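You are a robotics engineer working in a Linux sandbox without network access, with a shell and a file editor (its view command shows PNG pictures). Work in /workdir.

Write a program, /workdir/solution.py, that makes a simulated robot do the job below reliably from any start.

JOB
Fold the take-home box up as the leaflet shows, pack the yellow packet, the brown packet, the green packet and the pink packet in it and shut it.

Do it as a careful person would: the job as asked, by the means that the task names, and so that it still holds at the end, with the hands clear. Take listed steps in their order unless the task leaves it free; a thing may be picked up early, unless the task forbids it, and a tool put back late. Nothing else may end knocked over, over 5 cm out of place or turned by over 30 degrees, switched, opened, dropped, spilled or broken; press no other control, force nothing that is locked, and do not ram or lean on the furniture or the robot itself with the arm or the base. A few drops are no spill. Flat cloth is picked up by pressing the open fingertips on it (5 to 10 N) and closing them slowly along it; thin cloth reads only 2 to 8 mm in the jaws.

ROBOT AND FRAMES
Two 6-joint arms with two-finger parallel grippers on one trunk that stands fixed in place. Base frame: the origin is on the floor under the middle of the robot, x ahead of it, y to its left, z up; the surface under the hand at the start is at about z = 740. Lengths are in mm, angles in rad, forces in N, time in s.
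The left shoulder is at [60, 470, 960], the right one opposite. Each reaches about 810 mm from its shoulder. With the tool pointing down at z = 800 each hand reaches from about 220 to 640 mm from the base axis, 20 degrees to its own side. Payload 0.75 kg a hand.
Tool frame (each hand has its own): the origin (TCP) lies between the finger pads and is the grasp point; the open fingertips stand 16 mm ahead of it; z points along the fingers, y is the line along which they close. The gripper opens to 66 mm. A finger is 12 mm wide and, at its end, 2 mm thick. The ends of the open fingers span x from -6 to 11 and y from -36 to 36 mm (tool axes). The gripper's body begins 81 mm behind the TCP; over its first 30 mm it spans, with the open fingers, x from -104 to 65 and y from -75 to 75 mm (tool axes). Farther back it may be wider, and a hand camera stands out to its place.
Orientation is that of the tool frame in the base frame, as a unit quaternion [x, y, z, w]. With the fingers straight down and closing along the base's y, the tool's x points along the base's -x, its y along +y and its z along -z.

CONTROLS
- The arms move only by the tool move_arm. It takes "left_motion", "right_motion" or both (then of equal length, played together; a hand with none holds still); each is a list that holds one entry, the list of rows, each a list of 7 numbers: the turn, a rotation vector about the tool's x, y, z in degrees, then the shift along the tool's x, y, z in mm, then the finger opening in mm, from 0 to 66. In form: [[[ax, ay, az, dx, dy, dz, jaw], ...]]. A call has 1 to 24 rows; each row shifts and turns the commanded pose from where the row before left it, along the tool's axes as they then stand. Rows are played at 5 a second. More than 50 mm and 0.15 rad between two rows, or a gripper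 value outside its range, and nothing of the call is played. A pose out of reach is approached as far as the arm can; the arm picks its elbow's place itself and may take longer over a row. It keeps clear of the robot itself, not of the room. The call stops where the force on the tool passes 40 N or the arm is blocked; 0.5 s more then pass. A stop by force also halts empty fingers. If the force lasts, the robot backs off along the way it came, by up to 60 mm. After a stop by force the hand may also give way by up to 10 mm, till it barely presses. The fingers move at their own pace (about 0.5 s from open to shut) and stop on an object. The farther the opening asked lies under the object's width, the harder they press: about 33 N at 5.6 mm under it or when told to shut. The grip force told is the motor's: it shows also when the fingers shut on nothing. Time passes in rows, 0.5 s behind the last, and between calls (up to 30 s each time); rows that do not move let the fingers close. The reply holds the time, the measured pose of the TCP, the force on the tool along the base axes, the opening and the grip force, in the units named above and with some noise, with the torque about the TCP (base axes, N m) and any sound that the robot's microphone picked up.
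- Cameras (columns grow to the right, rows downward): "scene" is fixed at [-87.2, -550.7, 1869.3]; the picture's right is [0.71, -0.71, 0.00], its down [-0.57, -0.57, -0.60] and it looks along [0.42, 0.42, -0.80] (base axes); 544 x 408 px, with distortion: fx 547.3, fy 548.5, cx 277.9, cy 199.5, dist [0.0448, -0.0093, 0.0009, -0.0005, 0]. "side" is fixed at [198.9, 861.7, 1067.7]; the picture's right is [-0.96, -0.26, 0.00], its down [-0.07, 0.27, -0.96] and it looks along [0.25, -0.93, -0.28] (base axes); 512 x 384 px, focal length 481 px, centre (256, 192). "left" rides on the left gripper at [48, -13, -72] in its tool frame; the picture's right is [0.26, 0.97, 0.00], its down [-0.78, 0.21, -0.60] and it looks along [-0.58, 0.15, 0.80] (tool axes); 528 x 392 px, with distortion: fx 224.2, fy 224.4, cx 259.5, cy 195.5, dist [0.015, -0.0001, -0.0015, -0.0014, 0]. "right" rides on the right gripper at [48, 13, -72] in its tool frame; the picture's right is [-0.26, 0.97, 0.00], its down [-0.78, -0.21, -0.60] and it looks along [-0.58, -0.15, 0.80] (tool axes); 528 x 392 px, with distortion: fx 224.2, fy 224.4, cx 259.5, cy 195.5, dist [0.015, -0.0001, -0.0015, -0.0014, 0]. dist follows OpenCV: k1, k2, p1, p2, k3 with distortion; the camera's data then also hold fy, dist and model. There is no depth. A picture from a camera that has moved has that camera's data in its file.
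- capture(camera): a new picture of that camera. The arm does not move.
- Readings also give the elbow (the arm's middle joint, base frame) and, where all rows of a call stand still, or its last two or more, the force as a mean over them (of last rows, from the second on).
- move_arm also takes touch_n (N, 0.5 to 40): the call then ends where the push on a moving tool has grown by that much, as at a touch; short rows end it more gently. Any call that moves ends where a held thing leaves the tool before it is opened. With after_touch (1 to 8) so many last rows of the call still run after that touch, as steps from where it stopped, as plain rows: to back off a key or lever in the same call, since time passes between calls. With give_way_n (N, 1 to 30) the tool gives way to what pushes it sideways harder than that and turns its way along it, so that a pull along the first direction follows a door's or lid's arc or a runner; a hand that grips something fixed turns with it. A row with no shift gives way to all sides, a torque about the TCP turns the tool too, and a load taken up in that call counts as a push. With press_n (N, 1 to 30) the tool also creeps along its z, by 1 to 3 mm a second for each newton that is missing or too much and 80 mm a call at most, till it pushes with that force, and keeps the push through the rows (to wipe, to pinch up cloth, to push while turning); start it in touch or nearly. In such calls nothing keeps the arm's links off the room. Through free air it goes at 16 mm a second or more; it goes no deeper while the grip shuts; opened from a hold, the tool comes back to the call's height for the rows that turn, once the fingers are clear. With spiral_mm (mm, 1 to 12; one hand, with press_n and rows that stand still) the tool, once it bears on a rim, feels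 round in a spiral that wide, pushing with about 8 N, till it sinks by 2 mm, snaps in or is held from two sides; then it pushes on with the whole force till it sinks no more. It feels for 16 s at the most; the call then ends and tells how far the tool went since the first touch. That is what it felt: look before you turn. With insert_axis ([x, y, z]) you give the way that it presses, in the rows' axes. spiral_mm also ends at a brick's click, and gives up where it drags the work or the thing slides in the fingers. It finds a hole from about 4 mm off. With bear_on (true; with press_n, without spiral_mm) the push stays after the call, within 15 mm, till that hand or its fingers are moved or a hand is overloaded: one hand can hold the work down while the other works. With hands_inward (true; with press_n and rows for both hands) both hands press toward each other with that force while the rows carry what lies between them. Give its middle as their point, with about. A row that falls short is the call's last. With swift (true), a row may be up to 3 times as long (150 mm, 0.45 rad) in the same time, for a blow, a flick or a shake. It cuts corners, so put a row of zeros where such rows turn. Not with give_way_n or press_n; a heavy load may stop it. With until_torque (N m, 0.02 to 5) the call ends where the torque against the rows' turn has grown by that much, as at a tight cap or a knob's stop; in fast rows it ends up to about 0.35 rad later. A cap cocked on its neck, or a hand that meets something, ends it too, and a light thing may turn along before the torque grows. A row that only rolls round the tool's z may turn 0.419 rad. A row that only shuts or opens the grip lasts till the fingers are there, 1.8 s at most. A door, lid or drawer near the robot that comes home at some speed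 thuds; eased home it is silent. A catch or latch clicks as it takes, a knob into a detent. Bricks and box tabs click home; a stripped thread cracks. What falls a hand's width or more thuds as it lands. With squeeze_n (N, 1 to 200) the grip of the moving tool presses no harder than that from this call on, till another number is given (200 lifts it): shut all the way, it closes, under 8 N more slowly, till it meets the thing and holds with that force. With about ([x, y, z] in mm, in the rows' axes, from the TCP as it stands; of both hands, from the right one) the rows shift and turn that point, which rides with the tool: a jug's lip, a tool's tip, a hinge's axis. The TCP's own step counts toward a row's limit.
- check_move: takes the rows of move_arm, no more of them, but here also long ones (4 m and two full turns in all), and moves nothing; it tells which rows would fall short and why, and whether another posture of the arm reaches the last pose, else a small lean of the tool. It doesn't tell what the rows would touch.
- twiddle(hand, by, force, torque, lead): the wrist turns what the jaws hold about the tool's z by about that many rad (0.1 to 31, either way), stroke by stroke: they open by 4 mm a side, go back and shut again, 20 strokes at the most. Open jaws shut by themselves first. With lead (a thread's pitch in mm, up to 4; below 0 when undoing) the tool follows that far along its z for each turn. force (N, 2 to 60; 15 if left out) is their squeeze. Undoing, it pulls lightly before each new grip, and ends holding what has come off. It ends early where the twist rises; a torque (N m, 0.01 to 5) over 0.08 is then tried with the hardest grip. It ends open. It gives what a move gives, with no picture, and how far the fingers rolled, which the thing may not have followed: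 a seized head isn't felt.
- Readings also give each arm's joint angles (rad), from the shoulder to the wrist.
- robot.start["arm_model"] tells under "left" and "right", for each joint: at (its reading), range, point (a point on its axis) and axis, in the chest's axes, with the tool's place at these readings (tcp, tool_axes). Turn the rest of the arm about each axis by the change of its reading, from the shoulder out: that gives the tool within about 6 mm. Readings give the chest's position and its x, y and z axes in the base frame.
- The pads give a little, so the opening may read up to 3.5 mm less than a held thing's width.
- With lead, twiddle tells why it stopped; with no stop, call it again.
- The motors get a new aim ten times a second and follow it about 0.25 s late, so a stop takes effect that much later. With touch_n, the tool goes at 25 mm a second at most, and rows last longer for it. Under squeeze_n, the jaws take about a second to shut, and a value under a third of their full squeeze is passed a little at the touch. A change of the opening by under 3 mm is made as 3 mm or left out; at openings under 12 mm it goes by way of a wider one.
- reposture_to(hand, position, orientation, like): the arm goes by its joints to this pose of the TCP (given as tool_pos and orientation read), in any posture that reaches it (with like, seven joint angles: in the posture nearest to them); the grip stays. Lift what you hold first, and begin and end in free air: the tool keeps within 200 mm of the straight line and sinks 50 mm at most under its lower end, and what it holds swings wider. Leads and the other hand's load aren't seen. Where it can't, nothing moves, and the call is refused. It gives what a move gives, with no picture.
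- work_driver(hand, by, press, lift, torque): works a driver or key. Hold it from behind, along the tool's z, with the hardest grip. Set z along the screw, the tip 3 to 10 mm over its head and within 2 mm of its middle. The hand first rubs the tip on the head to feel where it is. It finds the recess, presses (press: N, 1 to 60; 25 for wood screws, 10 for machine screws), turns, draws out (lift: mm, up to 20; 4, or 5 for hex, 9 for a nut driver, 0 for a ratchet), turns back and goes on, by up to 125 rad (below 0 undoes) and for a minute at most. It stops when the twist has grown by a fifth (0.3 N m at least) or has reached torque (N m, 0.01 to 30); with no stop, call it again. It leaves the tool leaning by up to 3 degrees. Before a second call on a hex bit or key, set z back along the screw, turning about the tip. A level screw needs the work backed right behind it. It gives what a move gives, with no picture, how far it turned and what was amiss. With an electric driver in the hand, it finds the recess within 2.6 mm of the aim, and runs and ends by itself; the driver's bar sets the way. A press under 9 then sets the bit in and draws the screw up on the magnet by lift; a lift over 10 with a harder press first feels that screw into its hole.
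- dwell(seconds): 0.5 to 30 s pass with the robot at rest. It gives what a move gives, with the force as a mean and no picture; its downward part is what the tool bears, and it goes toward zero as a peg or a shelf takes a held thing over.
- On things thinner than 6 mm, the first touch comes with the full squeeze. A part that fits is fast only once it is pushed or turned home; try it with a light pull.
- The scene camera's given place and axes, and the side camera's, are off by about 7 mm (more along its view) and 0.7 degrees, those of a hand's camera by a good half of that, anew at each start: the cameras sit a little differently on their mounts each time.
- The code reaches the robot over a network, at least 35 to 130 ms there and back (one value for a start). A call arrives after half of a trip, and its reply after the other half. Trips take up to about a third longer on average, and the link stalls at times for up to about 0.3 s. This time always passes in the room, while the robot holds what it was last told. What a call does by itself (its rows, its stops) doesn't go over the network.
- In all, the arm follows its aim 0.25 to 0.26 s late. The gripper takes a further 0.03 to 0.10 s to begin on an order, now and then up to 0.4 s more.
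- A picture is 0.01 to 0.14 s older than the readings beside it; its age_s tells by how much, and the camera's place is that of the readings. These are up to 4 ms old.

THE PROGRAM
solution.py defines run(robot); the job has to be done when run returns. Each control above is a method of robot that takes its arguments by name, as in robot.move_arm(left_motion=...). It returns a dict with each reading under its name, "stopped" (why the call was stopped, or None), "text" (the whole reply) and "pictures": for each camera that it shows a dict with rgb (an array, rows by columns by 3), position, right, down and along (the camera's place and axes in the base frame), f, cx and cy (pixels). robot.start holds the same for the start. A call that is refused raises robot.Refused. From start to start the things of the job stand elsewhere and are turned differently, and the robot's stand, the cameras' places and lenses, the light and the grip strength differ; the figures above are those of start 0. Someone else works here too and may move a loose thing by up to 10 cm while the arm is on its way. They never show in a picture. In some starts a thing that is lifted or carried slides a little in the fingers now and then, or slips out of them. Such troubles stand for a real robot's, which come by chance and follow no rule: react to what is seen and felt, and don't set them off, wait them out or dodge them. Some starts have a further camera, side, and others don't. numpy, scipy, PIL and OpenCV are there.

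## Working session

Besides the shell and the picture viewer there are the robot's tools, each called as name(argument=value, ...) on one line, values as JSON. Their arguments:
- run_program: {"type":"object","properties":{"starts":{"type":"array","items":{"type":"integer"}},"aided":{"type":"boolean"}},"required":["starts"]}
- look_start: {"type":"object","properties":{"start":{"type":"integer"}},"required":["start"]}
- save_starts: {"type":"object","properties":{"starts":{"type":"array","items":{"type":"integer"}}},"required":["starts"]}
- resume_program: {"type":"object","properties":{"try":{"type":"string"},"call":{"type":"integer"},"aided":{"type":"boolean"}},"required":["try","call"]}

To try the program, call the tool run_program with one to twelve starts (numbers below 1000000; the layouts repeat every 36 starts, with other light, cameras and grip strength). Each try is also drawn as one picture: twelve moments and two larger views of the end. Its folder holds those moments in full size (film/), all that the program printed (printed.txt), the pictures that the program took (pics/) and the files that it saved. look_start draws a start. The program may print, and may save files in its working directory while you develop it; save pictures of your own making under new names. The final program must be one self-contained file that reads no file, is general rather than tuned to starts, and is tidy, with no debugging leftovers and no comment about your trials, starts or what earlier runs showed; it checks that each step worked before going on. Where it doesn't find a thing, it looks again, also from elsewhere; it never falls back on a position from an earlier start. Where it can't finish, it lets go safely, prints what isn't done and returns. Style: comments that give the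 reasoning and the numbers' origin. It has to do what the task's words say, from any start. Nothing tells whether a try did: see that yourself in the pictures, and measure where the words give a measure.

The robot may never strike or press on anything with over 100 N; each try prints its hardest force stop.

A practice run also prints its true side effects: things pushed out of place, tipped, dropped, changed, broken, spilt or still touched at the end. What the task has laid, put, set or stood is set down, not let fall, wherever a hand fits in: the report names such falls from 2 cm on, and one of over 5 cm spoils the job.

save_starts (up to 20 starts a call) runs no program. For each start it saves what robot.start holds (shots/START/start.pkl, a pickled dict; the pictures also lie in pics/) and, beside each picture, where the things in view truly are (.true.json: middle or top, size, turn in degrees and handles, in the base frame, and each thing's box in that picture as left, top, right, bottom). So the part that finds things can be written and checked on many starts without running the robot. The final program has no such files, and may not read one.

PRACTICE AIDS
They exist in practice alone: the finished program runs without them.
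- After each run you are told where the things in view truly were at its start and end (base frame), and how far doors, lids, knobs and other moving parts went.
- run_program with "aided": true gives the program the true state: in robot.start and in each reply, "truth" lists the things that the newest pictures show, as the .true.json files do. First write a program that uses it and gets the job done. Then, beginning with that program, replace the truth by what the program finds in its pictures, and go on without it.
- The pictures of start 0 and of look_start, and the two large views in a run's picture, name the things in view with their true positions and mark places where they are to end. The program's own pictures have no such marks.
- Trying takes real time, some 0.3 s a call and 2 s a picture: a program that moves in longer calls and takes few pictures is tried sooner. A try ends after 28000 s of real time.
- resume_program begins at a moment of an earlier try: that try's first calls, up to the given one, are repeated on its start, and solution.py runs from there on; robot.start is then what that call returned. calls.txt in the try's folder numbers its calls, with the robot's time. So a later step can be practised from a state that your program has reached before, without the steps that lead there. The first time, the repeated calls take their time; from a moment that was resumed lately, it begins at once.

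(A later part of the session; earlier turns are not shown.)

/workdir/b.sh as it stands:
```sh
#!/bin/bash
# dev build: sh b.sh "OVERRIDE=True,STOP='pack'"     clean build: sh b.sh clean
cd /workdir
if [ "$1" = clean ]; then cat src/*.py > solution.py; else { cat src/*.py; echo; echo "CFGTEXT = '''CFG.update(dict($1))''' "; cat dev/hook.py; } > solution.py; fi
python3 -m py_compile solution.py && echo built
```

run_program(starts=[7209,180,181,182,183,184,185,186], aided=true)

```text
start 7209: the program ran to its end; ended at 1373 s after 759 calls; force stops 1, the hardest at 40 N; side effects: none; picture: runs/107_start7209/film.png
truly, at the start (base frame, mm): take-home box middle [374.0, 64.0, 741.0], turned 9.0 degrees; packet middle [311.0, -146.0, 754.0], turned -93.0 degrees; take-home box inside top [374.0, 65.0, 743.0], turned 9.0 degrees; packet middle [568.0, -7.0, 752.0], turned -79.0 degrees; packet middle [409.0, -226.0, 752.0], turned -79.0 degrees; packet middle [551.0, -269.0, 752.0], turned -17.0 degrees; take-home box left side middle [263.0, 45.0, 741.0], turned to 0.0 degrees (shut 90.0, open 0.0); take-home box inner wall middle [400.0, -92.0, 741.0], turned to 0.0 degrees (shut 90.0, open 0.0); take-home box left front ear middle [281.0, -64.0, 741.0], turned to -0.0 degrees (shut 90.0, open 0.0); take-home box wall top middle [396.0, -68.0, 741.0], turned to 0.0 degrees (shut 90.0, open 0.0); take-home box left back ear middle [246.0, 151.0, 741.0], turned to 0.0 degrees (shut 90.0, open 0.0); take-home box front wall middle [392.0, -43.0, 741.0], turned to -0.0 degrees (shut 90.0, open 0.0); take-home box back wall middle [357.0, 171.0, 741.0], turned to 0.0 degrees (shut 90.0, open 0.0); take-home box right side middle [486.0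, 82.0, 741.0], turned to -0.0 degrees (shut 90.0, open 0.0); take-home box right front ear middle [504.0, -27.0, 741.0], turned to -0.0 degrees (shut 90.0, open 0.0); take-home box left lid wing middle [237.0, 258.0, 741.0], turned to 0.0 degrees (shut 90.0, open 0.0)
truly, at the end (base frame, mm): take-home box middle [389.0, -85.0, 741.0], turned 1.0 degrees; packet middle [445.0, -83.0, 755.0], turned -88.0 degrees; take-home box inside top [389.0, -83.0, 743.0], turned 1.0 degrees; packet middle [406.0, -76.0, 755.0], turned -89.0 degrees; packet middle [369.0, -82.0, 755.0], turned -90.0 degrees; packet middle [332.0, -81.0, 758.0], turned -89.0 degrees; take-home box wall top middle [390.0, -168.0, 785.0], turned to 86.5 degrees (shut 90.0, open 0.0); take-home box front wall middle [390.0, -172.0, 763.0], turned to 89.3 degrees (shut 90.0, open 0.0); take-home box inner wall middle [390.0, -164.0, 764.0], turned to 92.5 degrees (shut 90.0, open 0.0); take-home box right front ear middle [455.0, -167.0, 763.0], turned to 89.5 degrees (shut 90.0, open 0.0); take-home box lid flap middle [390.0, -160.0, 761.0], turned to 84.5 degrees (shut 90.0, open 0.0); take-home box left front ear middle [326.0, -169.0, 763.0], turned to 89.5 degrees (shut 90.0, open 0.0); take-home box lid middle [389.0, -78.0, 781.0], turned to 95.1 degrees (shut 90.0, open 0.0); take-home box right side middle [480.0, -83.0, 763.0], turned to 90.0 degrees (shut 90.0, open 0.0); take-home box right lid wing middle [475.0, -78.0, 765.0], turned to 91.4 degrees (shut 90.0, open 0.0); take-home box left side middle [297.0, -87.0, 763.0], turned to 89.8 degrees (shut 90.0, open 0.0)
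truly, parts that move: take-home box left side turns from 90 (shut) to 0 (open) degrees: 0 at the start, 0 to 158.6 on the way, 89.8 at the end; take-home box inner wall turns from 90 (shut) to 0 (open) degrees: 0 at the start, 0 to 108.6 on the way, 92.5 at the end; take-home box left front ear turns from 90 (shut) to 0 (open) degrees: -0 at the start, -71.6 to 150.3 on the way, 89.5 at the end; take-home box wall top turns from 90 (shut) to 0 (open) degrees: 0 at the start, 0 to 98.3 on the way, 86.5 at the end; take-home box left back ear turns from 90 (shut) to 0 (open) degrees: 0 at the start, -71.5 to 150.1 on the way, 89.3 at the end; take-home box front wall turns from 90 (shut) to 0 (open) degrees: -0 at the start, -0 to 90.7 on the way, 89.3 at the end; take-home box back wall turns from 90 (shut) to 0 (open) degrees: 0 at the start, -1 to 90.6 on the way, 87.2 at the end; take-home box right side turns from 90 (shut) to 0 (open) degrees: -0 at the start, -0 to 160.9 on the way, 90 at the end
Trouble when trying to stand the back wall up: stopped in row 16 (right hand): the force on the tool passed its limit at 40 N (the readings are from after the stop); the commanded pose is now the measured one
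Trouble when trying to pack the yellow packet: the yellow packet is not in the hand
Trouble when trying to pack the brown packet: the brown packet is not in the hand
Trouble when trying to pack the green packet: the green packet is not in the hand
Trouble when trying to pack the pink packet: the pink packet is not in the hand
The box is folded, packed and shut.
calls 759 t1373 steps 53 last: None | T[389 -85 1] ns=90 nfe=90 nbe=89 fs=90 ffe=90 fbe=89 fw=89 wt=86 iw=92 bw=87 l=95 nwg=89 fwg=91 fl=84

start 180: the program ran to its end; ended at 1263 s after 727 calls; force stops 0; side effects: none; picture: runs/107_start180/film.png
truly, at the start (base frame, mm): take-home box middle [434.0, 80.0, 741.0], turned -3.0 degrees; packet middle [293.0, -255.0, 752.0], turned -106.0 degrees; take-home box inside top [434.0, 82.0, 743.0], turned -3.0 degrees; packet middle [472.0, -328.0, 752.0], turned 8.0 degrees; packet middle [619.0, -212.0, 752.0], turned -97.0 degrees; packet middle [507.0, -196.0, 752.0], turned -46.0 degrees; take-home box left side middle [321.0, 86.0, 741.0], turned to 0.0 degrees (shut 90.0, open 0.0); take-home box left front ear middle [316.0, -25.0, 741.0], turned to -0.0 degrees (shut 90.0, open 0.0); take-home box front wall middle [429.0, -28.0, 741.0], turned to -0.0 degrees (shut 90.0, open 0.0); take-home box wall top middle [428.0, -53.0, 741.0], turned to -0.0 degrees (shut 90.0, open 0.0); take-home box inner wall middle [427.0, -77.0, 741.0], turned to 0.0 degrees (shut 90.0, open 0.0); take-home box left back ear middle [327.0, 193.0, 741.0], turned to 0.0 degrees (shut 90.0, open 0.0); take-home box back wall middle [439.0, 188.0, 741.0], turned to -0.0 degrees (shut 90.0, open 0.0); take-home box right side middle [547.0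, 75.0, 741.0], turned to 0.0 degrees (shut 90.0, open 0.0); take-home box right front ear middle [542.0, -35.0, 741.0], turned to -0.0 degrees (shut 90.0, open 0.0); take-home box right back ear middle [552.0, 182.0, 741.0], turned to 0.0 degrees (shut 90.0, open 0.0)
truly, at the end (base frame, mm): take-home box middle [392.0, -82.0, 741.0], turned 3.0 degrees; packet middle [446.0, -69.0, 758.0], turned -78.0 degrees; take-home box inside top [392.0, -80.0, 743.0], turned 3.0 degrees; packet middle [412.0, -82.0, 758.0], turned 94.0 degrees; packet middle [372.0, -73.0, 755.0], turned -78.0 degrees; packet middle [334.0, -84.0, 755.0], turned -86.0 degrees; take-home box wall top middle [396.0, -165.0, 785.0], turned to 89.5 degrees (shut 90.0, open 0.0); take-home box front wall middle [396.0, -169.0, 763.0], turned to 89.3 degrees (shut 90.0, open 0.0); take-home box inner wall middle [396.0, -162.0, 763.0], turned to 89.6 degrees (shut 90.0, open 0.0); take-home box right front ear middle [460.0, -162.0, 762.0], turned to 89.6 degrees (shut 90.0, open 0.0); take-home box lid flap middle [395.0, -157.0, 761.0], turned to 84.4 degrees (shut 90.0, open 0.0); take-home box left front ear middle [331.0, -169.0, 763.0], turned to 89.5 degrees (shut 90.0, open 0.0); take-home box lid middle [391.0, -75.0, 781.0], turned to 95.1 degrees (shut 90.0, open 0.0); take-home box right side middle [483.0, -78.0, 763.0], turned to 91.1 degrees (shut 90.0, open 0.0); take-home box right lid wing middle [478.0, -73.0, 765.0], turned to 90.6 degrees (shut 90.0, open 0.0); take-home box left side middle [300.0, -87.0, 763.0], turned to 89.6 degrees (shut 90.0, open 0.0)
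truly, parts that move: take-home box left side turns from 90 (shut) to 0 (open) degrees: 0 at the start, 0 to 158.5 on the way, 89.6 at the end; take-home box left front ear turns from 90 (shut) to 0 (open) degrees: -0 at the start, -71.4 to 150.1 on the way, 89.5 at the end; take-home box front wall turns from 90 (shut) to 0 (open) degrees: -0 at the start, -0 to 90.6 on the way, 89.3 at the end; take-home box wall top turns from 90 (shut) to 0 (open) degrees: -0 at the start, -0 to 98.4 on the way, 89.5 at the end; take-home box inner wall turns from 90 (shut) to 0 (open) degrees: 0 at the start, 0 to 109.3 on the way, 89.6 at the end; take-home box left back ear turns from 90 (shut) to 0 (open) degrees: 0 at the start, -71.4 to 149.2 on the way, 89.3 at the end; take-home box back wall turns from 90 (shut) to 0 (open) degrees: -0 at the start, -1.1 to 90.6 on the way, 87.2 at the end; take-home box right side turns from 90 (shut) to 0 (open) degrees: 0 at the start, 0 to 160.9 on the way, 91.1 at the end
Trouble when trying to pack the yellow packet: the yellow packet is not in the hand
Trouble when trying to pack the brown packet: the brown packet is not in the hand
Trouble when trying to pack the green packet: the green packet is not in the hand
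Trouble when trying to pack the green packet: stopped in row 4 (right hand): the held thing left the tool; the commanded pose is now the measured one
Trouble when trying to pack the pink packet: the pink packet is not in the hand
The box is folded, packed and shut.
calls 727 t1263 steps 51 last: None | T[392 -82 3] ns=90 nfe=90 nbe=89 fs=91 ffe=90 fbe=89 fw=89 wt=90 iw=90 bw=87 l=95 nwg=88 fwg=91 fl=84

start 181: the program ran to its end; ended at 1358 s after 763 calls; force stops 0; side effects: roll pack was dropped, not set down; packet was let fall 6 cm into its place; picture: runs/107_start181/film.png
truly, at the start (base frame, mm): take-home box middle [487.0, 174.0, 742.0], turned 22.0 degrees; packet middle [403.0, -132.0, 752.0], turned 56.0 degrees; take-home box inside top [487.0, 176.0, 743.0], turned 22.0 degrees; packet middle [477.0, -256.0, 752.0], turned 7.0 degrees; packet middle [603.0, -50.0, 752.0], turned -9.0 degrees; packet middle [642.0, -233.0, 752.0], turned -43.0 degrees; take-home box left side middle [382.0, 132.0, 742.0], turned to -0.0 degrees (shut 90.0, open 0.0); take-home box left back ear middle [343.0, 233.0, 742.0], turned to 0.0 degrees (shut 90.0, open 0.0); take-home box left front ear middle [423.0, 30.0, 742.0], turned to -0.0 degrees (shut 90.0, open 0.0); take-home box back wall middle [447.0, 275.0, 742.0], turned to -0.1 degrees (shut 90.0, open 0.0); take-home box left lid wing middle [312.0, 335.0, 741.0], turned to 0.0 degrees (shut 90.0, open 0.0); take-home box front wall middle [527.0, 73.0, 742.0], turned to -0.0 degrees (shut 90.0, open 0.0); take-home box lid middle [409.0, 371.0, 741.0], turned to 0.1 degrees (shut 90.0, open 0.0); take-home box wall top middle [536.0, 50.0, 742.0], turned to 0.0 degrees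 (shut 90.0, open 0.0); take-home box inner wall middle [545.0, 28.0, 742.0], turned to 0.0 degrees (shut 90.0, open 0.0); take-home box right side middle [592.0, 216.0, 742.0], turned to -0.0 degrees (shut 90.0, open 0.0)
truly, at the end (base frame, mm): take-home box middle [372.0, -82.0, 741.0], turned -4.0 degrees; packet middle [430.0, -89.0, 758.0], turned 86.0 degrees; take-home box inside top [372.0, -80.0, 743.0], turned -4.0 degrees; packet middle [394.0, -76.0, 755.0], turned 88.0 degrees; packet middle [354.0, -75.0, 755.0], turned 86.0 degrees; packet middle [315.0, -74.0, 755.0], turned -101.0 degrees; take-home box wall top middle [367.0, -165.0, 785.0], turned to 88.1 degrees (shut 90.0, open 0.0); take-home box right front ear middle [431.0, -169.0, 763.0], turned to 89.6 degrees (shut 90.0, open 0.0); take-home box front wall middle [366.0, -168.0, 763.0], turned to 89.3 degrees (shut 90.0, open 0.0); take-home box inner wall middle [367.0, -161.0, 764.0], turned to 90.9 degrees (shut 90.0, open 0.0); take-home box lid flap middle [367.0, -157.0, 761.0], turned to 84.5 degrees (shut 90.0, open 0.0); take-home box left front ear middle [302.0, -160.0, 763.0], turned to 89.5 degrees (shut 90.0, open 0.0); take-home box lid middle [373.0, -75.0, 781.0], turned to 95.1 degrees (shut 90.0, open 0.0); take-home box right side middle [463.0, -88.0, 763.0], turned to 90.7 degrees (shut 90.0, open 0.0); take-home box right lid wing middle [459.0, -83.0, 765.0], turned to 92.1 degrees (shut 90.0, open 0.0); take-home box left side middle [281.0, -75.0, 763.0], turned to 90.1 degrees (shut 90.0, open 0.0)
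truly, parts that move: take-home box left side turns from 90 (shut) to 0 (open) degrees: -0 at the start, -0.2 to 158.9 on the way, 90.1 at the end; take-home box left back ear turns from 90 (shut) to 0 (open) degrees: 0 at the start, -72.5 to 150.2 on the way, 89.4 at the end; take-home box left front ear turns from 90 (shut) to 0 (open) degrees: -0 at the start, -72.5 to 149 on the way, 89.5 at the end; take-home box back wall turns from 90 (shut) to 0 (open) degrees: -0.1 at the start, -0.3 to 90.6 on the way, 87.2 at the end; take-home box left lid wing turns from 90 (shut) to 0 (open) degrees: 0 at the start, -2.7 to 159.2 on the way, 89 at the end; take-home box front wall turns from 90 (shut) to 0 (open) degrees: -0 at the start, -0 to 90.7 on the way, 89.3 at the end; take-home box lid turns from 90 (shut) to 0 (open) degrees: 0.1 at the start, -0.4 to 95.1 on the way, 95.1 at the end; take-home box wall top turns from 90 (shut) to 0 (open) degrees: 0 at the start, 0 to 98.1 on the way, 88.1 at the end
Trouble when trying to pack the yellow packet: the yellow packet is not in the hand
Trouble when trying to pack the brown packet: the brown packet is not in the hand
Trouble when trying to pack the green packet: the green packet is not in the hand
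Trouble when trying to pack the green packet: stopped in row 4 (right hand): the held thing left the tool; the commanded pose is now the measured one
While withdrawing: the green packet is not in the hand
Trouble when trying to pack the pink packet: the pink packet is not in the hand
Trouble when trying to pack the pink packet: stopped in row 8 (right hand): the held thing left the tool; the commanded pose is now the measured one
Trouble when trying to pack the pink packet: the pink packet lies out of reach
The box is folded, packed and shut.
calls 763 t1358 steps 55 last: None | T[372 -82 -4] ns=90 nfe=90 nbe=89 fs=91 ffe=90 fbe=89 fw=89 wt=88 iw=91 bw=87 l=95 nwg=89 fwg=92 fl=84

start 182: the program ran to its end; ended at 1513 s after 838 calls; force stops 0; side effects: none; picture: runs/107_start182/film.png
truly, at the start (base frame, mm): take-home box middle [465.0, 201.0, 741.0], turned 9.0 degrees; packet middle [291.0, -172.0, 752.0], turned -93.0 degrees; take-home box inside top [465.0, 203.0, 743.0], turned 9.0 degrees; packet middle [395.0, -141.0, 752.0], turned 58.0 degrees; packet middle [484.0, -114.0, 752.0], turned -85.0 degrees; packet middle [620.0, -207.0, 752.0], turned -23.0 degrees; take-home box left front ear middle [370.0, 75.0, 741.0], turned to -0.0 degrees (shut 90.0, open 0.0); take-home box left side middle [353.0, 185.0, 741.0], turned to 0.0 degrees (shut 90.0, open 0.0); take-home box front wall middle [481.0, 94.0, 741.0], turned to -0.0 degrees (shut 90.0, open 0.0); take-home box wall top middle [485.0, 70.0, 741.0], turned to -0.0 degrees (shut 90.0, open 0.0); take-home box inner wall middle [489.0, 46.0, 741.0], turned to 0.0 degrees (shut 90.0, open 0.0); take-home box left back ear middle [338.0, 291.0, 741.0],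 turned to 0.0 degrees (shut 90.0, open 0.0); take-home box back wall middle [449.0, 308.0, 741.0], turned to -0.0 degrees (shut 90.0, open 0.0); take-home box right front ear middle [593.0, 109.0, 741.0], turned to -0.0 degrees (shut 90.0, open 0.0); take-home box right side middle [577.0, 218.0, 741.0], turned to 0.0 degrees (shut 90.0, open 0.0); take-home box left lid wing middle [331.0, 398.0, 741.0], turned to 0.0 degrees (shut 90.0, open 0.0)
truly, at the end (base frame, mm): take-home box middle [390.0, -47.0, 741.0], turned -2.0 degrees; packet middle [448.0, -42.0, 755.0], turned -92.0 degrees; take-home box inside top [390.0, -45.0, 743.0], turned -2.0 degrees; packet middle [409.0, -47.0, 755.0], turned -92.0 degrees; packet middle [372.0, -52.0, 755.0], turned -92.0 degrees; packet middle [333.0, -39.0, 758.0], turned -92.0 degrees; take-home box wall top middle [386.0, -130.0, 785.0], turned to 87.6 degrees (shut 90.0, open 0.0); take-home box front wall middle [386.0, -133.0, 763.0], turned to 89.3 degrees (shut 90.0, open 0.0); take-home box right front ear middle [450.0, -133.0, 763.0], turned to 89.6 degrees (shut 90.0, open 0.0); take-home box inner wall middle [386.0, -126.0, 764.0], turned to 91.4 degrees (shut 90.0, open 0.0); take-home box lid flap middle [386.0, -122.0, 761.0], turned to 84.5 degrees (shut 90.0, open 0.0); take-home box left front ear middle [322.0, -127.0, 763.0], turned to 89.5 degrees (shut 90.0, open 0.0); take-home box lid middle [390.0, -39.0, 781.0], turned to 95.1 degrees (shut 90.0, open 0.0); take-home box right side middle [481.0, -50.0, 763.0], turned to 90.6 degrees (shut 90.0, open 0.0); take-home box right lid wing middle [476.0, -45.0, 765.0], turned to 92.8 degrees (shut 90.0, open 0.0); take-home box left side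 middle [298.0, -43.0, 763.0], turned to 89.6 degrees (shut 90.0, open 0.0)
truly, parts that move: take-home box left front ear turns from 90 (shut) to 0 (open) degrees: -0 at the start, -72.2 to 149.6 on the way, 89.5 at the end; take-home box left side turns from 90 (shut) to 0 (open) degrees: 0 at the start, 0 to 158.8 on the way, 89.6 at the end; take-home box front wall turns from 90 (shut) to 0 (open) degrees: -0 at the start, -0 to 90.6 on the way, 89.3 at the end; take-home box wall top turns from 90 (shut) to 0 (open) degrees: -0 at the start, -0 to 98.5 on the way, 87.6 at the end; take-home box inner wall turns from 90 (shut) to 0 (open) degrees: 0 at the start, 0 to 110.2 on the way, 91.4 at the end; take-home box left back ear turns from 90 (shut) to 0 (open) degrees: 0 at the start, -72.2 to 150.7 on the way, 89.3 at the end; take-home box back wall turns from 90 (shut) to 0 (open) degrees: -0 at the start, -1 to 90.6 on the way, 87.2 at the end; take-home box right front ear turns from 90 (shut) to 0 (open) degrees: -0 at the start, -78.8 to 149.8 on the way, 89.6 at the end
Trouble when trying to pack the yellow packet: the yellow packet is not in the hand
Trouble when trying to pack the brown packet: the brown packet is not in the hand
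Trouble when trying to pack the green packet: the green packet is not in the hand
Trouble when trying to pack the pink packet: the pink packet is not in the hand
The box is folded, packed and shut.
calls 838 t1513 steps 57 last: None | T[390 -47 -2] ns=90 nfe=90 nbe=89 fs=91 ffe=90 fbe=89 fw=89 wt=88 iw=91 bw=87 l=95 nwg=91 fwg=93 fl=84

start 183: the program ran to its end; ended at 1382 s after 746 calls; force stops 0; side effects: none; picture: runs/107_start183/film.png
truly, at the start (base frame, mm): take-home box middle [365.0, 58.0, 742.0], turned -2.0 degrees; packet middle [273.0, -216.0, 752.0], turned -79.0 degrees; take-home box inside top [365.0, 60.0, 743.0], turned -2.0 degrees; packet middle [385.0, -184.0, 752.0], turned -80.0 degrees; packet middle [472.0, -220.0, 752.0], turned -82.0 degrees; packet middle [602.0, -143.0, 752.0], turned 8.0 degrees; take-home box back wall middle [369.0, 166.0, 742.0], turned to -0.1 degrees (shut 90.0, open 0.0); take-home box left side middle [252.0, 63.0, 742.0], turned to -0.0 degrees (shut 90.0, open 0.0); take-home box left back ear middle [256.0, 170.0, 742.0], turned to 0.0 degrees (shut 90.0, open 0.0); take-home box right side middle [478.0, 54.0, 742.0], turned to -0.0 degrees (shut 90.0, open 0.0); take-home box front wall middle [361.0, -50.0, 742.0], turned to -0.0 degrees (shut 90.0, open 0.0); take-home box right back ear middle [482.0, 161.0, 742.0], turned to 0.0 degrees (shut 90.0, open 0.0); take-home box wall top middle [360.0, -75.0, 742.0], turned to 0.0 degrees (shut 90.0, open 0.0); take-home box left front ear middle [248.0, -48.0, 742.0], turned to -0.0 degrees (shut 90.0, open 0.0); take-home box lid middle [373.0, 269.0, 741.0], turned to 0.1 degrees (shut 90.0, open 0.0); take-home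 box inner wall middle [359.0, -99.0, 742.0], turned to 0.0 degrees (shut 90.0, open 0.0)
truly, at the end (base frame, mm): take-home box middle [378.0, -85.0, 741.0], turned 0.0 degrees; packet middle [435.0, -76.0, 755.0], turned -90.0 degrees; take-home box inside top [378.0, -84.0, 743.0], turned 0.0 degrees; packet middle [397.0, -81.0, 755.0], turned -90.0 degrees; packet middle [364.0, -80.0, 755.0], turned 90.0 degrees; packet middle [322.0, -79.0, 755.0], turned -90.0 degrees; take-home box wall top middle [378.0, -169.0, 785.0], turned to 89.8 degrees (shut 90.0, open 0.0); take-home box front wall middle [378.0, -172.0, 763.0], turned to 89.3 degrees (shut 90.0, open 0.0); take-home box right front ear middle [442.0, -169.0, 763.0], turned to 89.5 degrees (shut 90.0, open 0.0); take-home box inner wall middle [378.0, -165.0, 763.0], turned to 89.3 degrees (shut 90.0, open 0.0); take-home box lid flap middle [378.0, -160.0, 761.0], turned to 84.4 degrees (shut 90.0, open 0.0); take-home box left front ear middle [313.0, -169.0, 763.0], turned to 89.5 degrees (shut 90.0, open 0.0); take-home box lid middle [378.0, -78.0, 781.0], turned to 95.1 degrees (shut 90.0, open 0.0); take-home box right side middle [469.0, -85.0, 763.0], turned to 90.3 degrees (shut 90.0, open 0.0); take-home box right lid wing middle [464.0, -80.0, 765.0], turned to 93.3 degrees (shut 90.0, open 0.0); take-home box left side middle [286.0, -85.0, 763.0], turned to 89.6 degrees (shut 90.0, open 0.0)
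truly, parts that move: take-home box back wall turns from 90 (shut) to 0 (open) degrees: -0.1 at the start, -0.1 to 90.6 on the way, 87.2 at the end; take-home box left side turns from 90 (shut) to 0 (open) degrees: -0 at the start, -0 to 89.8 on the way, 89.6 at the end; take-home box left back ear turns from 90 (shut) to 0 (open) degrees: 0 at the start, 0 to 90 on the way, 89.3 at the end; take-home box right side turns from 90 (shut) to 0 (open) degrees: -0 at the start, -0 to 90.3 on the way, 90.3 at the end; take-home box front wall turns from 90 (shut) to 0 (open) degrees: -0 at the start, -0 to 89.3 on the way, 89.3 at the end; take-home box right back ear turns from 90 (shut) to 0 (open) degrees: 0 at the start, 0 to 90 on the way, 89.4 at the end; take-home box wall top turns from 90 (shut) to 0 (open) degrees: 0 at the start, 0 to 89.8 on the way, 89.8 at the end; take-home box left front ear turns from 90 (shut) to 0 (open) degrees: -0 at the start, -0 to 89.5 on the way, 89.5 at the end
Trouble when trying to move the yellow packet aside: stopped in row 3 (right hand): the held thing left the tool; the commanded pose is now the measured one
While withdrawing: the yellow packet is not in the hand
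Trouble when trying to pack the yellow packet: the yellow packet is not in the hand
Trouble when trying to pack the brown packet: the brown packet is not in the hand
Trouble when trying to pack the green packet: the green packet is not in the hand
Trouble when trying to pack the pink packet: the pink packet is not in the hand
The box is folded, packed and shut.
calls 746 t1382 steps 53 last: None | T[378 -85 0] ns=90 nfe=90 nbe=89 fs=90 ffe=90 fbe=89 fw=89 wt=90 iw=89 bw=87 l=95 nwg=91 fwg=93 fl=84

start 184: the program ran to its end; ended at 1309 s after 745 calls; force stops 0; side effects: none; picture: runs/107_start184/film.png
truly, at the start (base frame, mm): take-home box middle [410.0, 18.0, 741.0], turned -13.0 degrees; packet middle [335.0, -197.0, 752.0], turned -43.0 degrees; take-home box inside top [411.0, 20.0, 743.0], turned -13.0 degrees; packet middle [651.0, -268.0, 752.0], turned 81.0 degrees; packet middle [486.0, -258.0, 752.0], turned 91.0 degrees; packet middle [561.0, -261.0, 752.0], turned -85.0 degrees; take-home box left side middle [300.0, 43.0, 741.0], turned to 0.0 degrees (shut 90.0, open 0.0); take-home box left back ear middle [324.0, 148.0, 741.0], turned to 0.0 degrees (shut 90.0, open 0.0); take-home box back wall middle [434.0, 123.0, 741.0], turned to -0.0 degrees (shut 90.0, open 0.0); take-home box left front ear middle [276.0, -65.0, 741.0], turned to -0.0 degrees (shut 90.0, open 0.0); take-home box front wall middle [386.0, -88.0, 741.0], turned to -0.0 degrees (shut 90.0, open 0.0); take-home box wall top middle [381.0, -112.0, 741.0], turned to -0.0 degrees (shut 90.0, open 0.0); take-home box right side middle [521.0, -7.0, 741.0], turned to 0.0 degrees (shut 90.0, open 0.0); take-home box inner wall middle [375.0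, -136.0, 741.0], turned to 0.0 degrees (shut 90.0, open 0.0); take-home box right back ear middle [544.0, 98.0, 741.0], turned to 0.0 degrees (shut 90.0, open 0.0); take-home box left lid wing middle [357.0, 250.0, 741.0], turned to 0.0 degrees (shut 90.0, open 0.0)
truly, at the end (base frame, mm): take-home box middle [392.0, -79.0, 741.0], turned 0.0 degrees; packet middle [447.0, -76.0, 755.0], turned -90.0 degrees; take-home box inside top [392.0, -77.0, 743.0], turned 0.0 degrees; packet middle [412.0, -73.0, 758.0], turned 90.0 degrees; packet middle [375.0, -74.0, 755.0], turned 90.0 degrees; packet middle [338.0, -77.0, 758.0], turned -91.0 degrees; take-home box wall top middle [392.0, -163.0, 785.0], turned to 88.5 degrees (shut 90.0, open 0.0); take-home box front wall middle [392.0, -166.0, 763.0], turned to 89.3 degrees (shut 90.0, open 0.0); take-home box inner wall middle [392.0, -159.0, 764.0], turned to 90.6 degrees (shut 90.0, open 0.0); take-home box right front ear middle [456.0, -163.0, 763.0], turned to 89.5 degrees (shut 90.0, open 0.0); take-home box lid flap middle [392.0, -154.0, 761.0], turned to 84.4 degrees (shut 90.0, open 0.0); take-home box left front ear middle [327.0, -162.0, 763.0], turned to 89.5 degrees (shut 90.0, open 0.0); take-home box lid middle [392.0, -72.0, 781.0], turned to 95.1 degrees (shut 90.0, open 0.0); take-home box right side middle [484.0, -80.0, 763.0], turned to 89.8 degrees (shut 90.0, open 0.0); take-home box right lid wing middle [478.0, -75.0, 765.0], turned to 94.1 degrees (shut 90.0, open 0.0); take-home box left side middle [301.0, -79.0, 763.0], turned to 90.1 degrees (shut 90.0, open 0.0)
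truly, parts that move: take-home box left side turns from 90 (shut) to 0 (open) degrees: 0 at the start, 0 to 156.8 on the way, 90.1 at the end; take-home box left back ear turns from 90 (shut) to 0 (open) degrees: 0 at the start, -65.8 to 151.2 on the way, 89.4 at the end; take-home box back wall turns from 90 (shut) to 0 (open) degrees: -0 at the start, -1.1 to 90.6 on the way, 87.2 at the end; take-home box left front ear turns from 90 (shut) to 0 (open) degrees: -0 at the start, -65.8 to 149.9 on the way, 89.5 at the end; take-home box front wall turns from 90 (shut) to 0 (open) degrees: -0 at the start, -0 to 90.9 on the way, 89.3 at the end; take-home box wall top turns from 90 (shut) to 0 (open) degrees: -0 at the start, -0 to 98.1 on the way, 88.5 at the end; take-home box right side turns from 90 (shut) to 0 (open) degrees: 0 at the start, 0 to 160.8 on the way, 89.8 at the end; take-home box inner wall turns from 90 (shut) to 0 (open) degrees: 0 at the start, 0 to 108.2 on the way, 90.6 at the end
Trouble when trying to pack the yellow packet: the yellow packet is not in the hand
Trouble when trying to pack the brown packet: the brown packet is not in the hand
Trouble when trying to pack the brown packet: stopped in row 4 (right hand): the held thing left the tool; the commanded pose is now the measured one
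While withdrawing: the brown packet is not in the hand
Trouble when trying to pack the green packet: the green packet is not in the hand
Trouble when trying to pack the pink packet: the pink packet is not in the hand
The box is folded, packed and shut.
calls 745 t1308 steps 52 last: None | T[392 -79 -0] ns=90 nfe=90 nbe=89 fs=90 ffe=90 fbe=89 fw=89 wt=88 iw=91 bw=87 l=95 nwg=90 fwg=94 fl=84

start 185: the program ran to its end; ended at 1222 s after 703 calls; force stops 0; side effects: none; picture: runs/107_start185/film.png
truly, at the start (base frame, mm): take-home box middle [420.0, 38.0, 741.0], turned -19.0 degrees; packet middle [328.0, -280.0, 752.0], turned -86.0 degrees; take-home box inside top [420.0, 40.0, 743.0], turned -19.0 degrees; packet middle [406.0, -271.0, 752.0], turned -73.0 degrees; packet middle [555.0, -318.0, 752.0], turned 161.0 degrees; packet middle [651.0, -178.0, 752.0], turned 158.0 degrees; take-home box left side middle [313.0, 75.0, 741.0], turned to 0.0 degrees (shut 90.0, open 0.0); take-home box left front ear middle [277.0, -29.0, 741.0], turned to -0.0 degrees (shut 90.0, open 0.0); take-home box left back ear middle [348.0, 177.0, 741.0], turned to 0.0 degrees (shut 90.0, open 0.0); take-home box front wall middle [385.0, -64.0, 741.0], turned to -0.0 degrees (shut 90.0, open 0.0); take-home box back wall middle [455.0, 141.0, 741.0], turned to -0.0 degrees (shut 90.0, open 0.0); take-home box wall top middle [376.0, -88.0, 741.0], turned to -0.0 degrees (shut 90.0, open 0.0); take-home box inner wall middle [369.0, -111.0, 741.0], turned to 0.0 degrees (shut 90.0, open 0.0); take-home box right side middle [527.0, 1.0, 741.0], turned to 0.0 degrees (shut 90.0, open 0.0); take-home box right front ear middle [491.0, -103.0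, 741.0], turned to -0.0 degrees (shut 90.0, open 0.0); take-home box right back ear middle [561.0, 103.0, 741.0], turned to 0.0 degrees (shut 90.0, open 0.0)
truly, at the end (base frame, mm): take-home box middle [396.0, -89.0, 741.0], turned 1.0 degrees; packet middle [462.0, -81.0, 755.0], turned -90.0 degrees; take-home box inside top [396.0, -87.0, 743.0], turned 1.0 degrees; packet middle [417.0, -81.0, 755.0], turned -89.0 degrees; packet middle [381.0, -81.0, 755.0], turned -88.0 degrees; packet middle [339.0, -85.0, 755.0], turned 91.0 degrees; take-home box wall top middle [397.0, -172.0, 785.0], turned to 89.2 degrees (shut 90.0, open 0.0); take-home box front wall middle [397.0, -176.0, 763.0], turned to 89.3 degrees (shut 90.0, open 0.0); take-home box inner wall middle [397.0, -168.0, 763.0], turned to 89.8 degrees (shut 90.0, open 0.0); take-home box right front ear middle [462.0, -171.0, 763.0], turned to 89.5 degrees (shut 90.0, open 0.0); take-home box lid flap middle [397.0, -164.0, 761.0], turned to 84.4 degrees (shut 90.0, open 0.0); take-home box left front ear middle [333.0, -173.0, 763.0], turned to 89.5 degrees (shut 90.0, open 0.0); take-home box lid middle [396.0, -82.0, 781.0], turned to 95.1 degrees (shut 90.0, open 0.0); take-home box right side middle [488.0, -88.0, 763.0], turned to 89.9 degrees (shut 90.0, open 0.0); take-home box right lid wing middle [483.0, -83.0, 765.0], turned to 92.2 degrees (shut 90.0, open 0.0); take-home box left side middle [305.0, -90.0, 763.0], turned to 89.6 degrees (shut 90.0, open 0.0)
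truly, parts that move: take-home box left side turns from 90 (shut) to 0 (open) degrees: 0 at the start, 0 to 159.2 on the way, 89.6 at the end; take-home box left front ear turns from 90 (shut) to 0 (open) degrees: -0 at the start, -73.4 to 149.4 on the way, 89.5 at the end; take-home box left back ear turns from 90 (shut) to 0 (open) degrees: 0 at the start, -73.4 to 149.4 on the way, 89.4 at the end; take-home box front wall turns from 90 (shut) to 0 (open) degrees: -0 at the start, -0.1 to 90.6 on the way, 89.3 at the end; take-home box back wall turns from 90 (shut) to 0 (open) degrees: -0 at the start, -1.2 to 90.6 on the way, 87.2 at the end; take-home box wall top turns from 90 (shut) to 0 (open) degrees: -0 at the start, -0 to 98.3 on the way, 89.2 at the end; take-home box inner wall turns from 90 (shut) to 0 (open) degrees: 0 at the start, 0 to 109.9 on the way, 89.8 at the end; take-home box right side turns from 90 (shut) to 0 (open) degrees: 0 at the start, 0 to 160.5 on the way, 89.9 at the end
Trouble when trying to pack the yellow packet: the yellow packet is not in the hand
Trouble when trying to pack the brown packet: the brown packet is not in the hand
Trouble when trying to pack the green packet: the green packet is not in the hand
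Trouble when trying to pack the pink packet: the pink packet is not in the hand
The box is folded, packed and shut.
calls 703 t1222 steps 50 last: None | T[396 -89 1] ns=90 nfe=90 nbe=89 fs=90 ffe=90 fbe=89 fw=89 wt=89 iw=90 bw=87 l=95 nwg=90 fwg=92 fl=84

start 186: the program ran to its end; ended at 1357 s after 785 calls; force stops 0; side effects: none; picture: runs/107_start186/film.png
truly, at the start (base frame, mm): take-home box middle [509.0, 229.0, 742.0], turned 21.0 degrees; packet middle [388.0, -196.0, 752.0], turned -103.0 degrees; take-home box inside top [508.0, 231.0, 743.0], turned 21.0 degrees; packet middle [523.0, -49.0, 752.0], turned 44.0 degrees; packet middle [661.0, -213.0, 752.0], turned 104.0 degrees; packet middle [515.0, -179.0, 752.0], turned -34.0 degrees; take-home box left side middle [403.0, 190.0, 742.0], turned to -0.0 degrees (shut 90.0, open 0.0); take-home box left back ear middle [365.0, 291.0, 742.0], turned to 0.0 degrees (shut 90.0, open 0.0); take-home box left front ear middle [441.0, 87.0, 742.0], turned to -0.0 degrees (shut 90.0, open 0.0); take-home box back wall middle [471.0, 331.0, 742.0], turned to -0.1 degrees (shut 90.0, open 0.0); take-home box front wall middle [547.0, 128.0, 742.0], turned to -0.0 degrees (shut 90.0, open 0.0); take-home box wall top middle [555.0, 105.0, 742.0], turned to 0.0 degrees (shut 90.0, open 0.0); take-home box inner wall middle [564.0, 82.0, 742.0], turned to 0.0 degrees (shut 90.0, open 0.0); take-home box left lid wing middle [337.0, 394.0, 741.0], turned to 0.0 degrees (shut 90.0, open 0.0); take-home box right side middle [615.0, 269.0, 742.0], turned to -0.0 degrees (shut 90.0, open 0.0); take-home box lid middle [435.0, 427.0, 741.0], turned to 0.1 degrees (shut 90.0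, open 0.0)
truly, at the end (base frame, mm): take-home box middle [403.0, -88.0, 741.0], turned 0.0 degrees; packet middle [458.0, -80.0, 755.0], turned -91.0 degrees; take-home box inside top [403.0, -87.0, 743.0], turned 0.0 degrees; packet middle [425.0, -79.0, 758.0], turned -90.0 degrees; packet middle [387.0, -80.0, 755.0], turned -90.0 degrees; packet middle [343.0, -82.0, 755.0], turned -91.0 degrees; take-home box wall top middle [402.0, -172.0, 785.0], turned to 88.3 degrees (shut 90.0, open 0.0); take-home box front wall middle [402.0, -175.0, 763.0], turned to 89.3 degrees (shut 90.0, open 0.0); take-home box inner wall middle [402.0, -168.0, 764.0], turned to 90.8 degrees (shut 90.0, open 0.0); take-home box right front ear middle [466.0, -172.0, 763.0], turned to 89.5 degrees (shut 90.0, open 0.0); take-home box lid flap middle [402.0, -163.0, 761.0], turned to 84.5 degrees (shut 90.0, open 0.0); take-home box left front ear middle [337.0, -171.0, 763.0], turned to 89.5 degrees (shut 90.0, open 0.0); take-home box lid middle [403.0, -81.0, 781.0], turned to 95.1 degrees (shut 90.0, open 0.0); take-home box right side middle [494.0, -89.0, 763.0], turned to 90.0 degrees (shut 90.0, open 0.0); take-home box right lid wing middle [488.0, -84.0, 765.0], turned to 94.9 degrees (shut 90.0, open 0.0); take-home box left side middle [311.0, -87.0, 763.0], turned to 89.6 degrees (shut 90.0, open 0.0)
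truly, parts that move: take-home box left side turns from 90 (shut) to 0 (open) degrees: -0 at the start, -0 to 89.9 on the way, 89.6 at the end; take-home box left back ear turns from 90 (shut) to 0 (open) degrees: 0 at the start, 0 to 90 on the way, 89.4 at the end; take-home box left front ear turns from 90 (shut) to 0 (open) degrees: -0 at the start, -0 to 89.5 on the way, 89.5 at the end; take-home box back wall turns from 90 (shut) to 0 (open) degrees: -0.1 at the start, -0.1 to 90.6 on the way, 87.2 at the end; take-home box front wall turns from 90 (shut) to 0 (open) degrees: -0 at the start, -0 to 89.3 on the way, 89.3 at the end; take-home box wall top turns from 90 (shut) to 0 (open) degrees: 0 at the start, 0 to 88.4 on the way, 88.3 at the end; take-home box inner wall turns from 90 (shut) to 0 (open) degrees: 0 at the start, 0 to 90.8 on the way, 90.8 at the end; take-home box left lid wing turns from 90 (shut) to 0 (open) degrees: 0 at the start, 0 to 90.7 on the way, 90.4 at the end
Trouble when trying to move the brown packet aside: stopped in row 23 (right hand): the held thing left the tool; the commanded pose is now the measured one
Trouble when trying to pack the yellow packet: the yellow packet is not in the hand
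Trouble when trying to pack the brown packet: the brown packet is not in the hand
Trouble when trying to pack the green packet: the green packet is not in the hand
Trouble when trying to pack the pink packet: the pink packet is not in the hand
The box is folded, packed and shut.
calls 785 t1357 steps 55 last: None | T[403 -88 -0] ns=90 nfe=90 nbe=89 fs=90 ffe=90 fbe=89 fw=89 wt=88 iw=91 bw=87 l=95 nwg=90 fwg=95 fl=84
```

```bash
cd /workdir && cp -r src src_107
python3 lg.py 107_start181 665 740 | grep -E "STEP|DROP|FALLEN|>>|pick:|bring:|let_go|travel.*P\[" | cut -c1-140
```

```text
671 t1199 pick:1648 R[273 -141 10]d[-1 1 1]F[2 1 2]w59   
672 t1203 pick:1650 R[271 -141 3]d[-3 0 -6]F[-4 -2 2]w31   
673 t1204 bring:1658 R[271 -141 71]d[-2 1 -3]F[-1 0 -3]w31   P[4 10 10]/0/-7
674 t1208 travel:1578 R[-26 -33 74]d[0 -1 0]F[3 3 0]w31   P[-3 8 9]/1/-7
  DROP pink [-26 -32 27]
>> Trouble when trying to pack the pink packet: the pink packet is not in the hand
STEP call 684 t1226 find the pink packet again 
  FALLEN 693 pink 6 [338 -104 -55 23 -18] 0.92 cpu1.8 uv [-43 -27] err[6 2 1 2] lift22 tilt25
STEP call 693 t1238 pack the pink packet 
697 t1249 pick:1648 R[-41 -28 32]d[1 0 0]F[0 0 1]w59   
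698 t1253 pick:1650 R[-42 -29 29]d[1 -1 -3]F[1 3 4]w31 T[375 -81 -3]  
699 t1254 bring:1658 R[-42 -29 73]d[0 -1 -1]F[-1 0 -4]w31   P[-3 -8 4]/23/5
700 t1257 travel:1578 R[-57 5 74]d[0 0 0]F[-1 -1 0]w14   P[3 -7 -59]/0/-8
>> Trouble when trying to pack the pink packet: stopped in row 8 (right hand): the held thing left the tool; the commanded pose is now the m
STEP call 707 t1264 find the pink packet again 
  FALLEN 716 pink 6 [322 -71 80 0 -0] 0.94 cpu0.9 uv [-59 6] err[4 3 -3 0] lift3 tilt0
STEP call 716 t1276 pack the pink packet 
>> Trouble when trying to pack the pink packet: the pink packet lies out of reach
STEP call 723 t1288 look into the tray 
STEP call 728 t1293 shut the lid 
```

```bash
cd /workdir && sh b.sh clean && python3 chk.py; wc -l solution.py; head -60 solution.py; cat b.sh
```

```text
built
BAD METHOD? 1610 self.fallen.add(colour)
unknown set()
unused {'run'}
unused attrs set()
unknown self. set()
lines 2569 longer than 120: 0
2569 solution.py
"""Fold a take-home box from its flat blank, pack four packets in it and shut it.

The steps are the leaflet's: sides up, ears in, the front up and rolled over till its tabs click,
the back wall up, wings and flap in; then the packets, and the lid shut with its flap tucked in.
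One hand pins the card while the other one folds. After each step a model of the box is fitted to
new pictures and the first thing still undone is done next, so a step that failed is repeated.

Units are mm, N and s; angles are in degrees, except for joints and rotation vectors (rad).
Most moves are laid out in the box's own frame: its origin is on the table under the middle of
the box's base, u points away from the robot, v from the front wall to the lid, z up.
"""
import copy
import itertools
from collections import Counter, namedtuple

import cv2
import numpy as np
from scipy.optimize import least_squares, minimize
from scipy.spatial.transform import Rotation

TABLE = 740.0                       # height of the table top, from the job's description
U, V, UP = np.eye(3)
NONE = np.zeros(3)


class Trouble(Exception):
    """A step didn't go as meant: back off, look, and try it again."""


class GiveUp(Exception):
    """The job can't be finished."""


# ------------------------------------------------------------------------------------ geometry

def vec(*values):
    return np.array(values, float)


def norm(v):
    return float(np.linalg.norm(v))


def unit(v):
    return np.asarray(v, float) / (norm(v) + 1e-12)


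def rot(w):
    """The matrix of a rotation vector."""
    angle = norm(w)
    x, y, z = unit(w)
    k = np.array([[0, -z, y], [z, 0, -x], [-y, x, 0]])
    return np.eye(3) + np.sin(angle) * k + (1 - np.cos(angle)) * k @ k


def logrot(matrix):
    return Rotation.from_matrix(matrix).as_rotvec()


def turn(axis, degrees):
#!/bin/bash
# dev build: sh b.sh "OVERRIDE=True,STOP='pack'"     clean build: sh b.sh clean
cd /workdir
if [ "$1" = clean ]; then cat src/*.py > solution.py; else { cat src/*.py; echo; echo "CFGTEXT = '''CFG.update(dict($1))''' "; cat dev/hook.py; } > solution.py; fi
python3 -m py_compile solution.py && echo built
```

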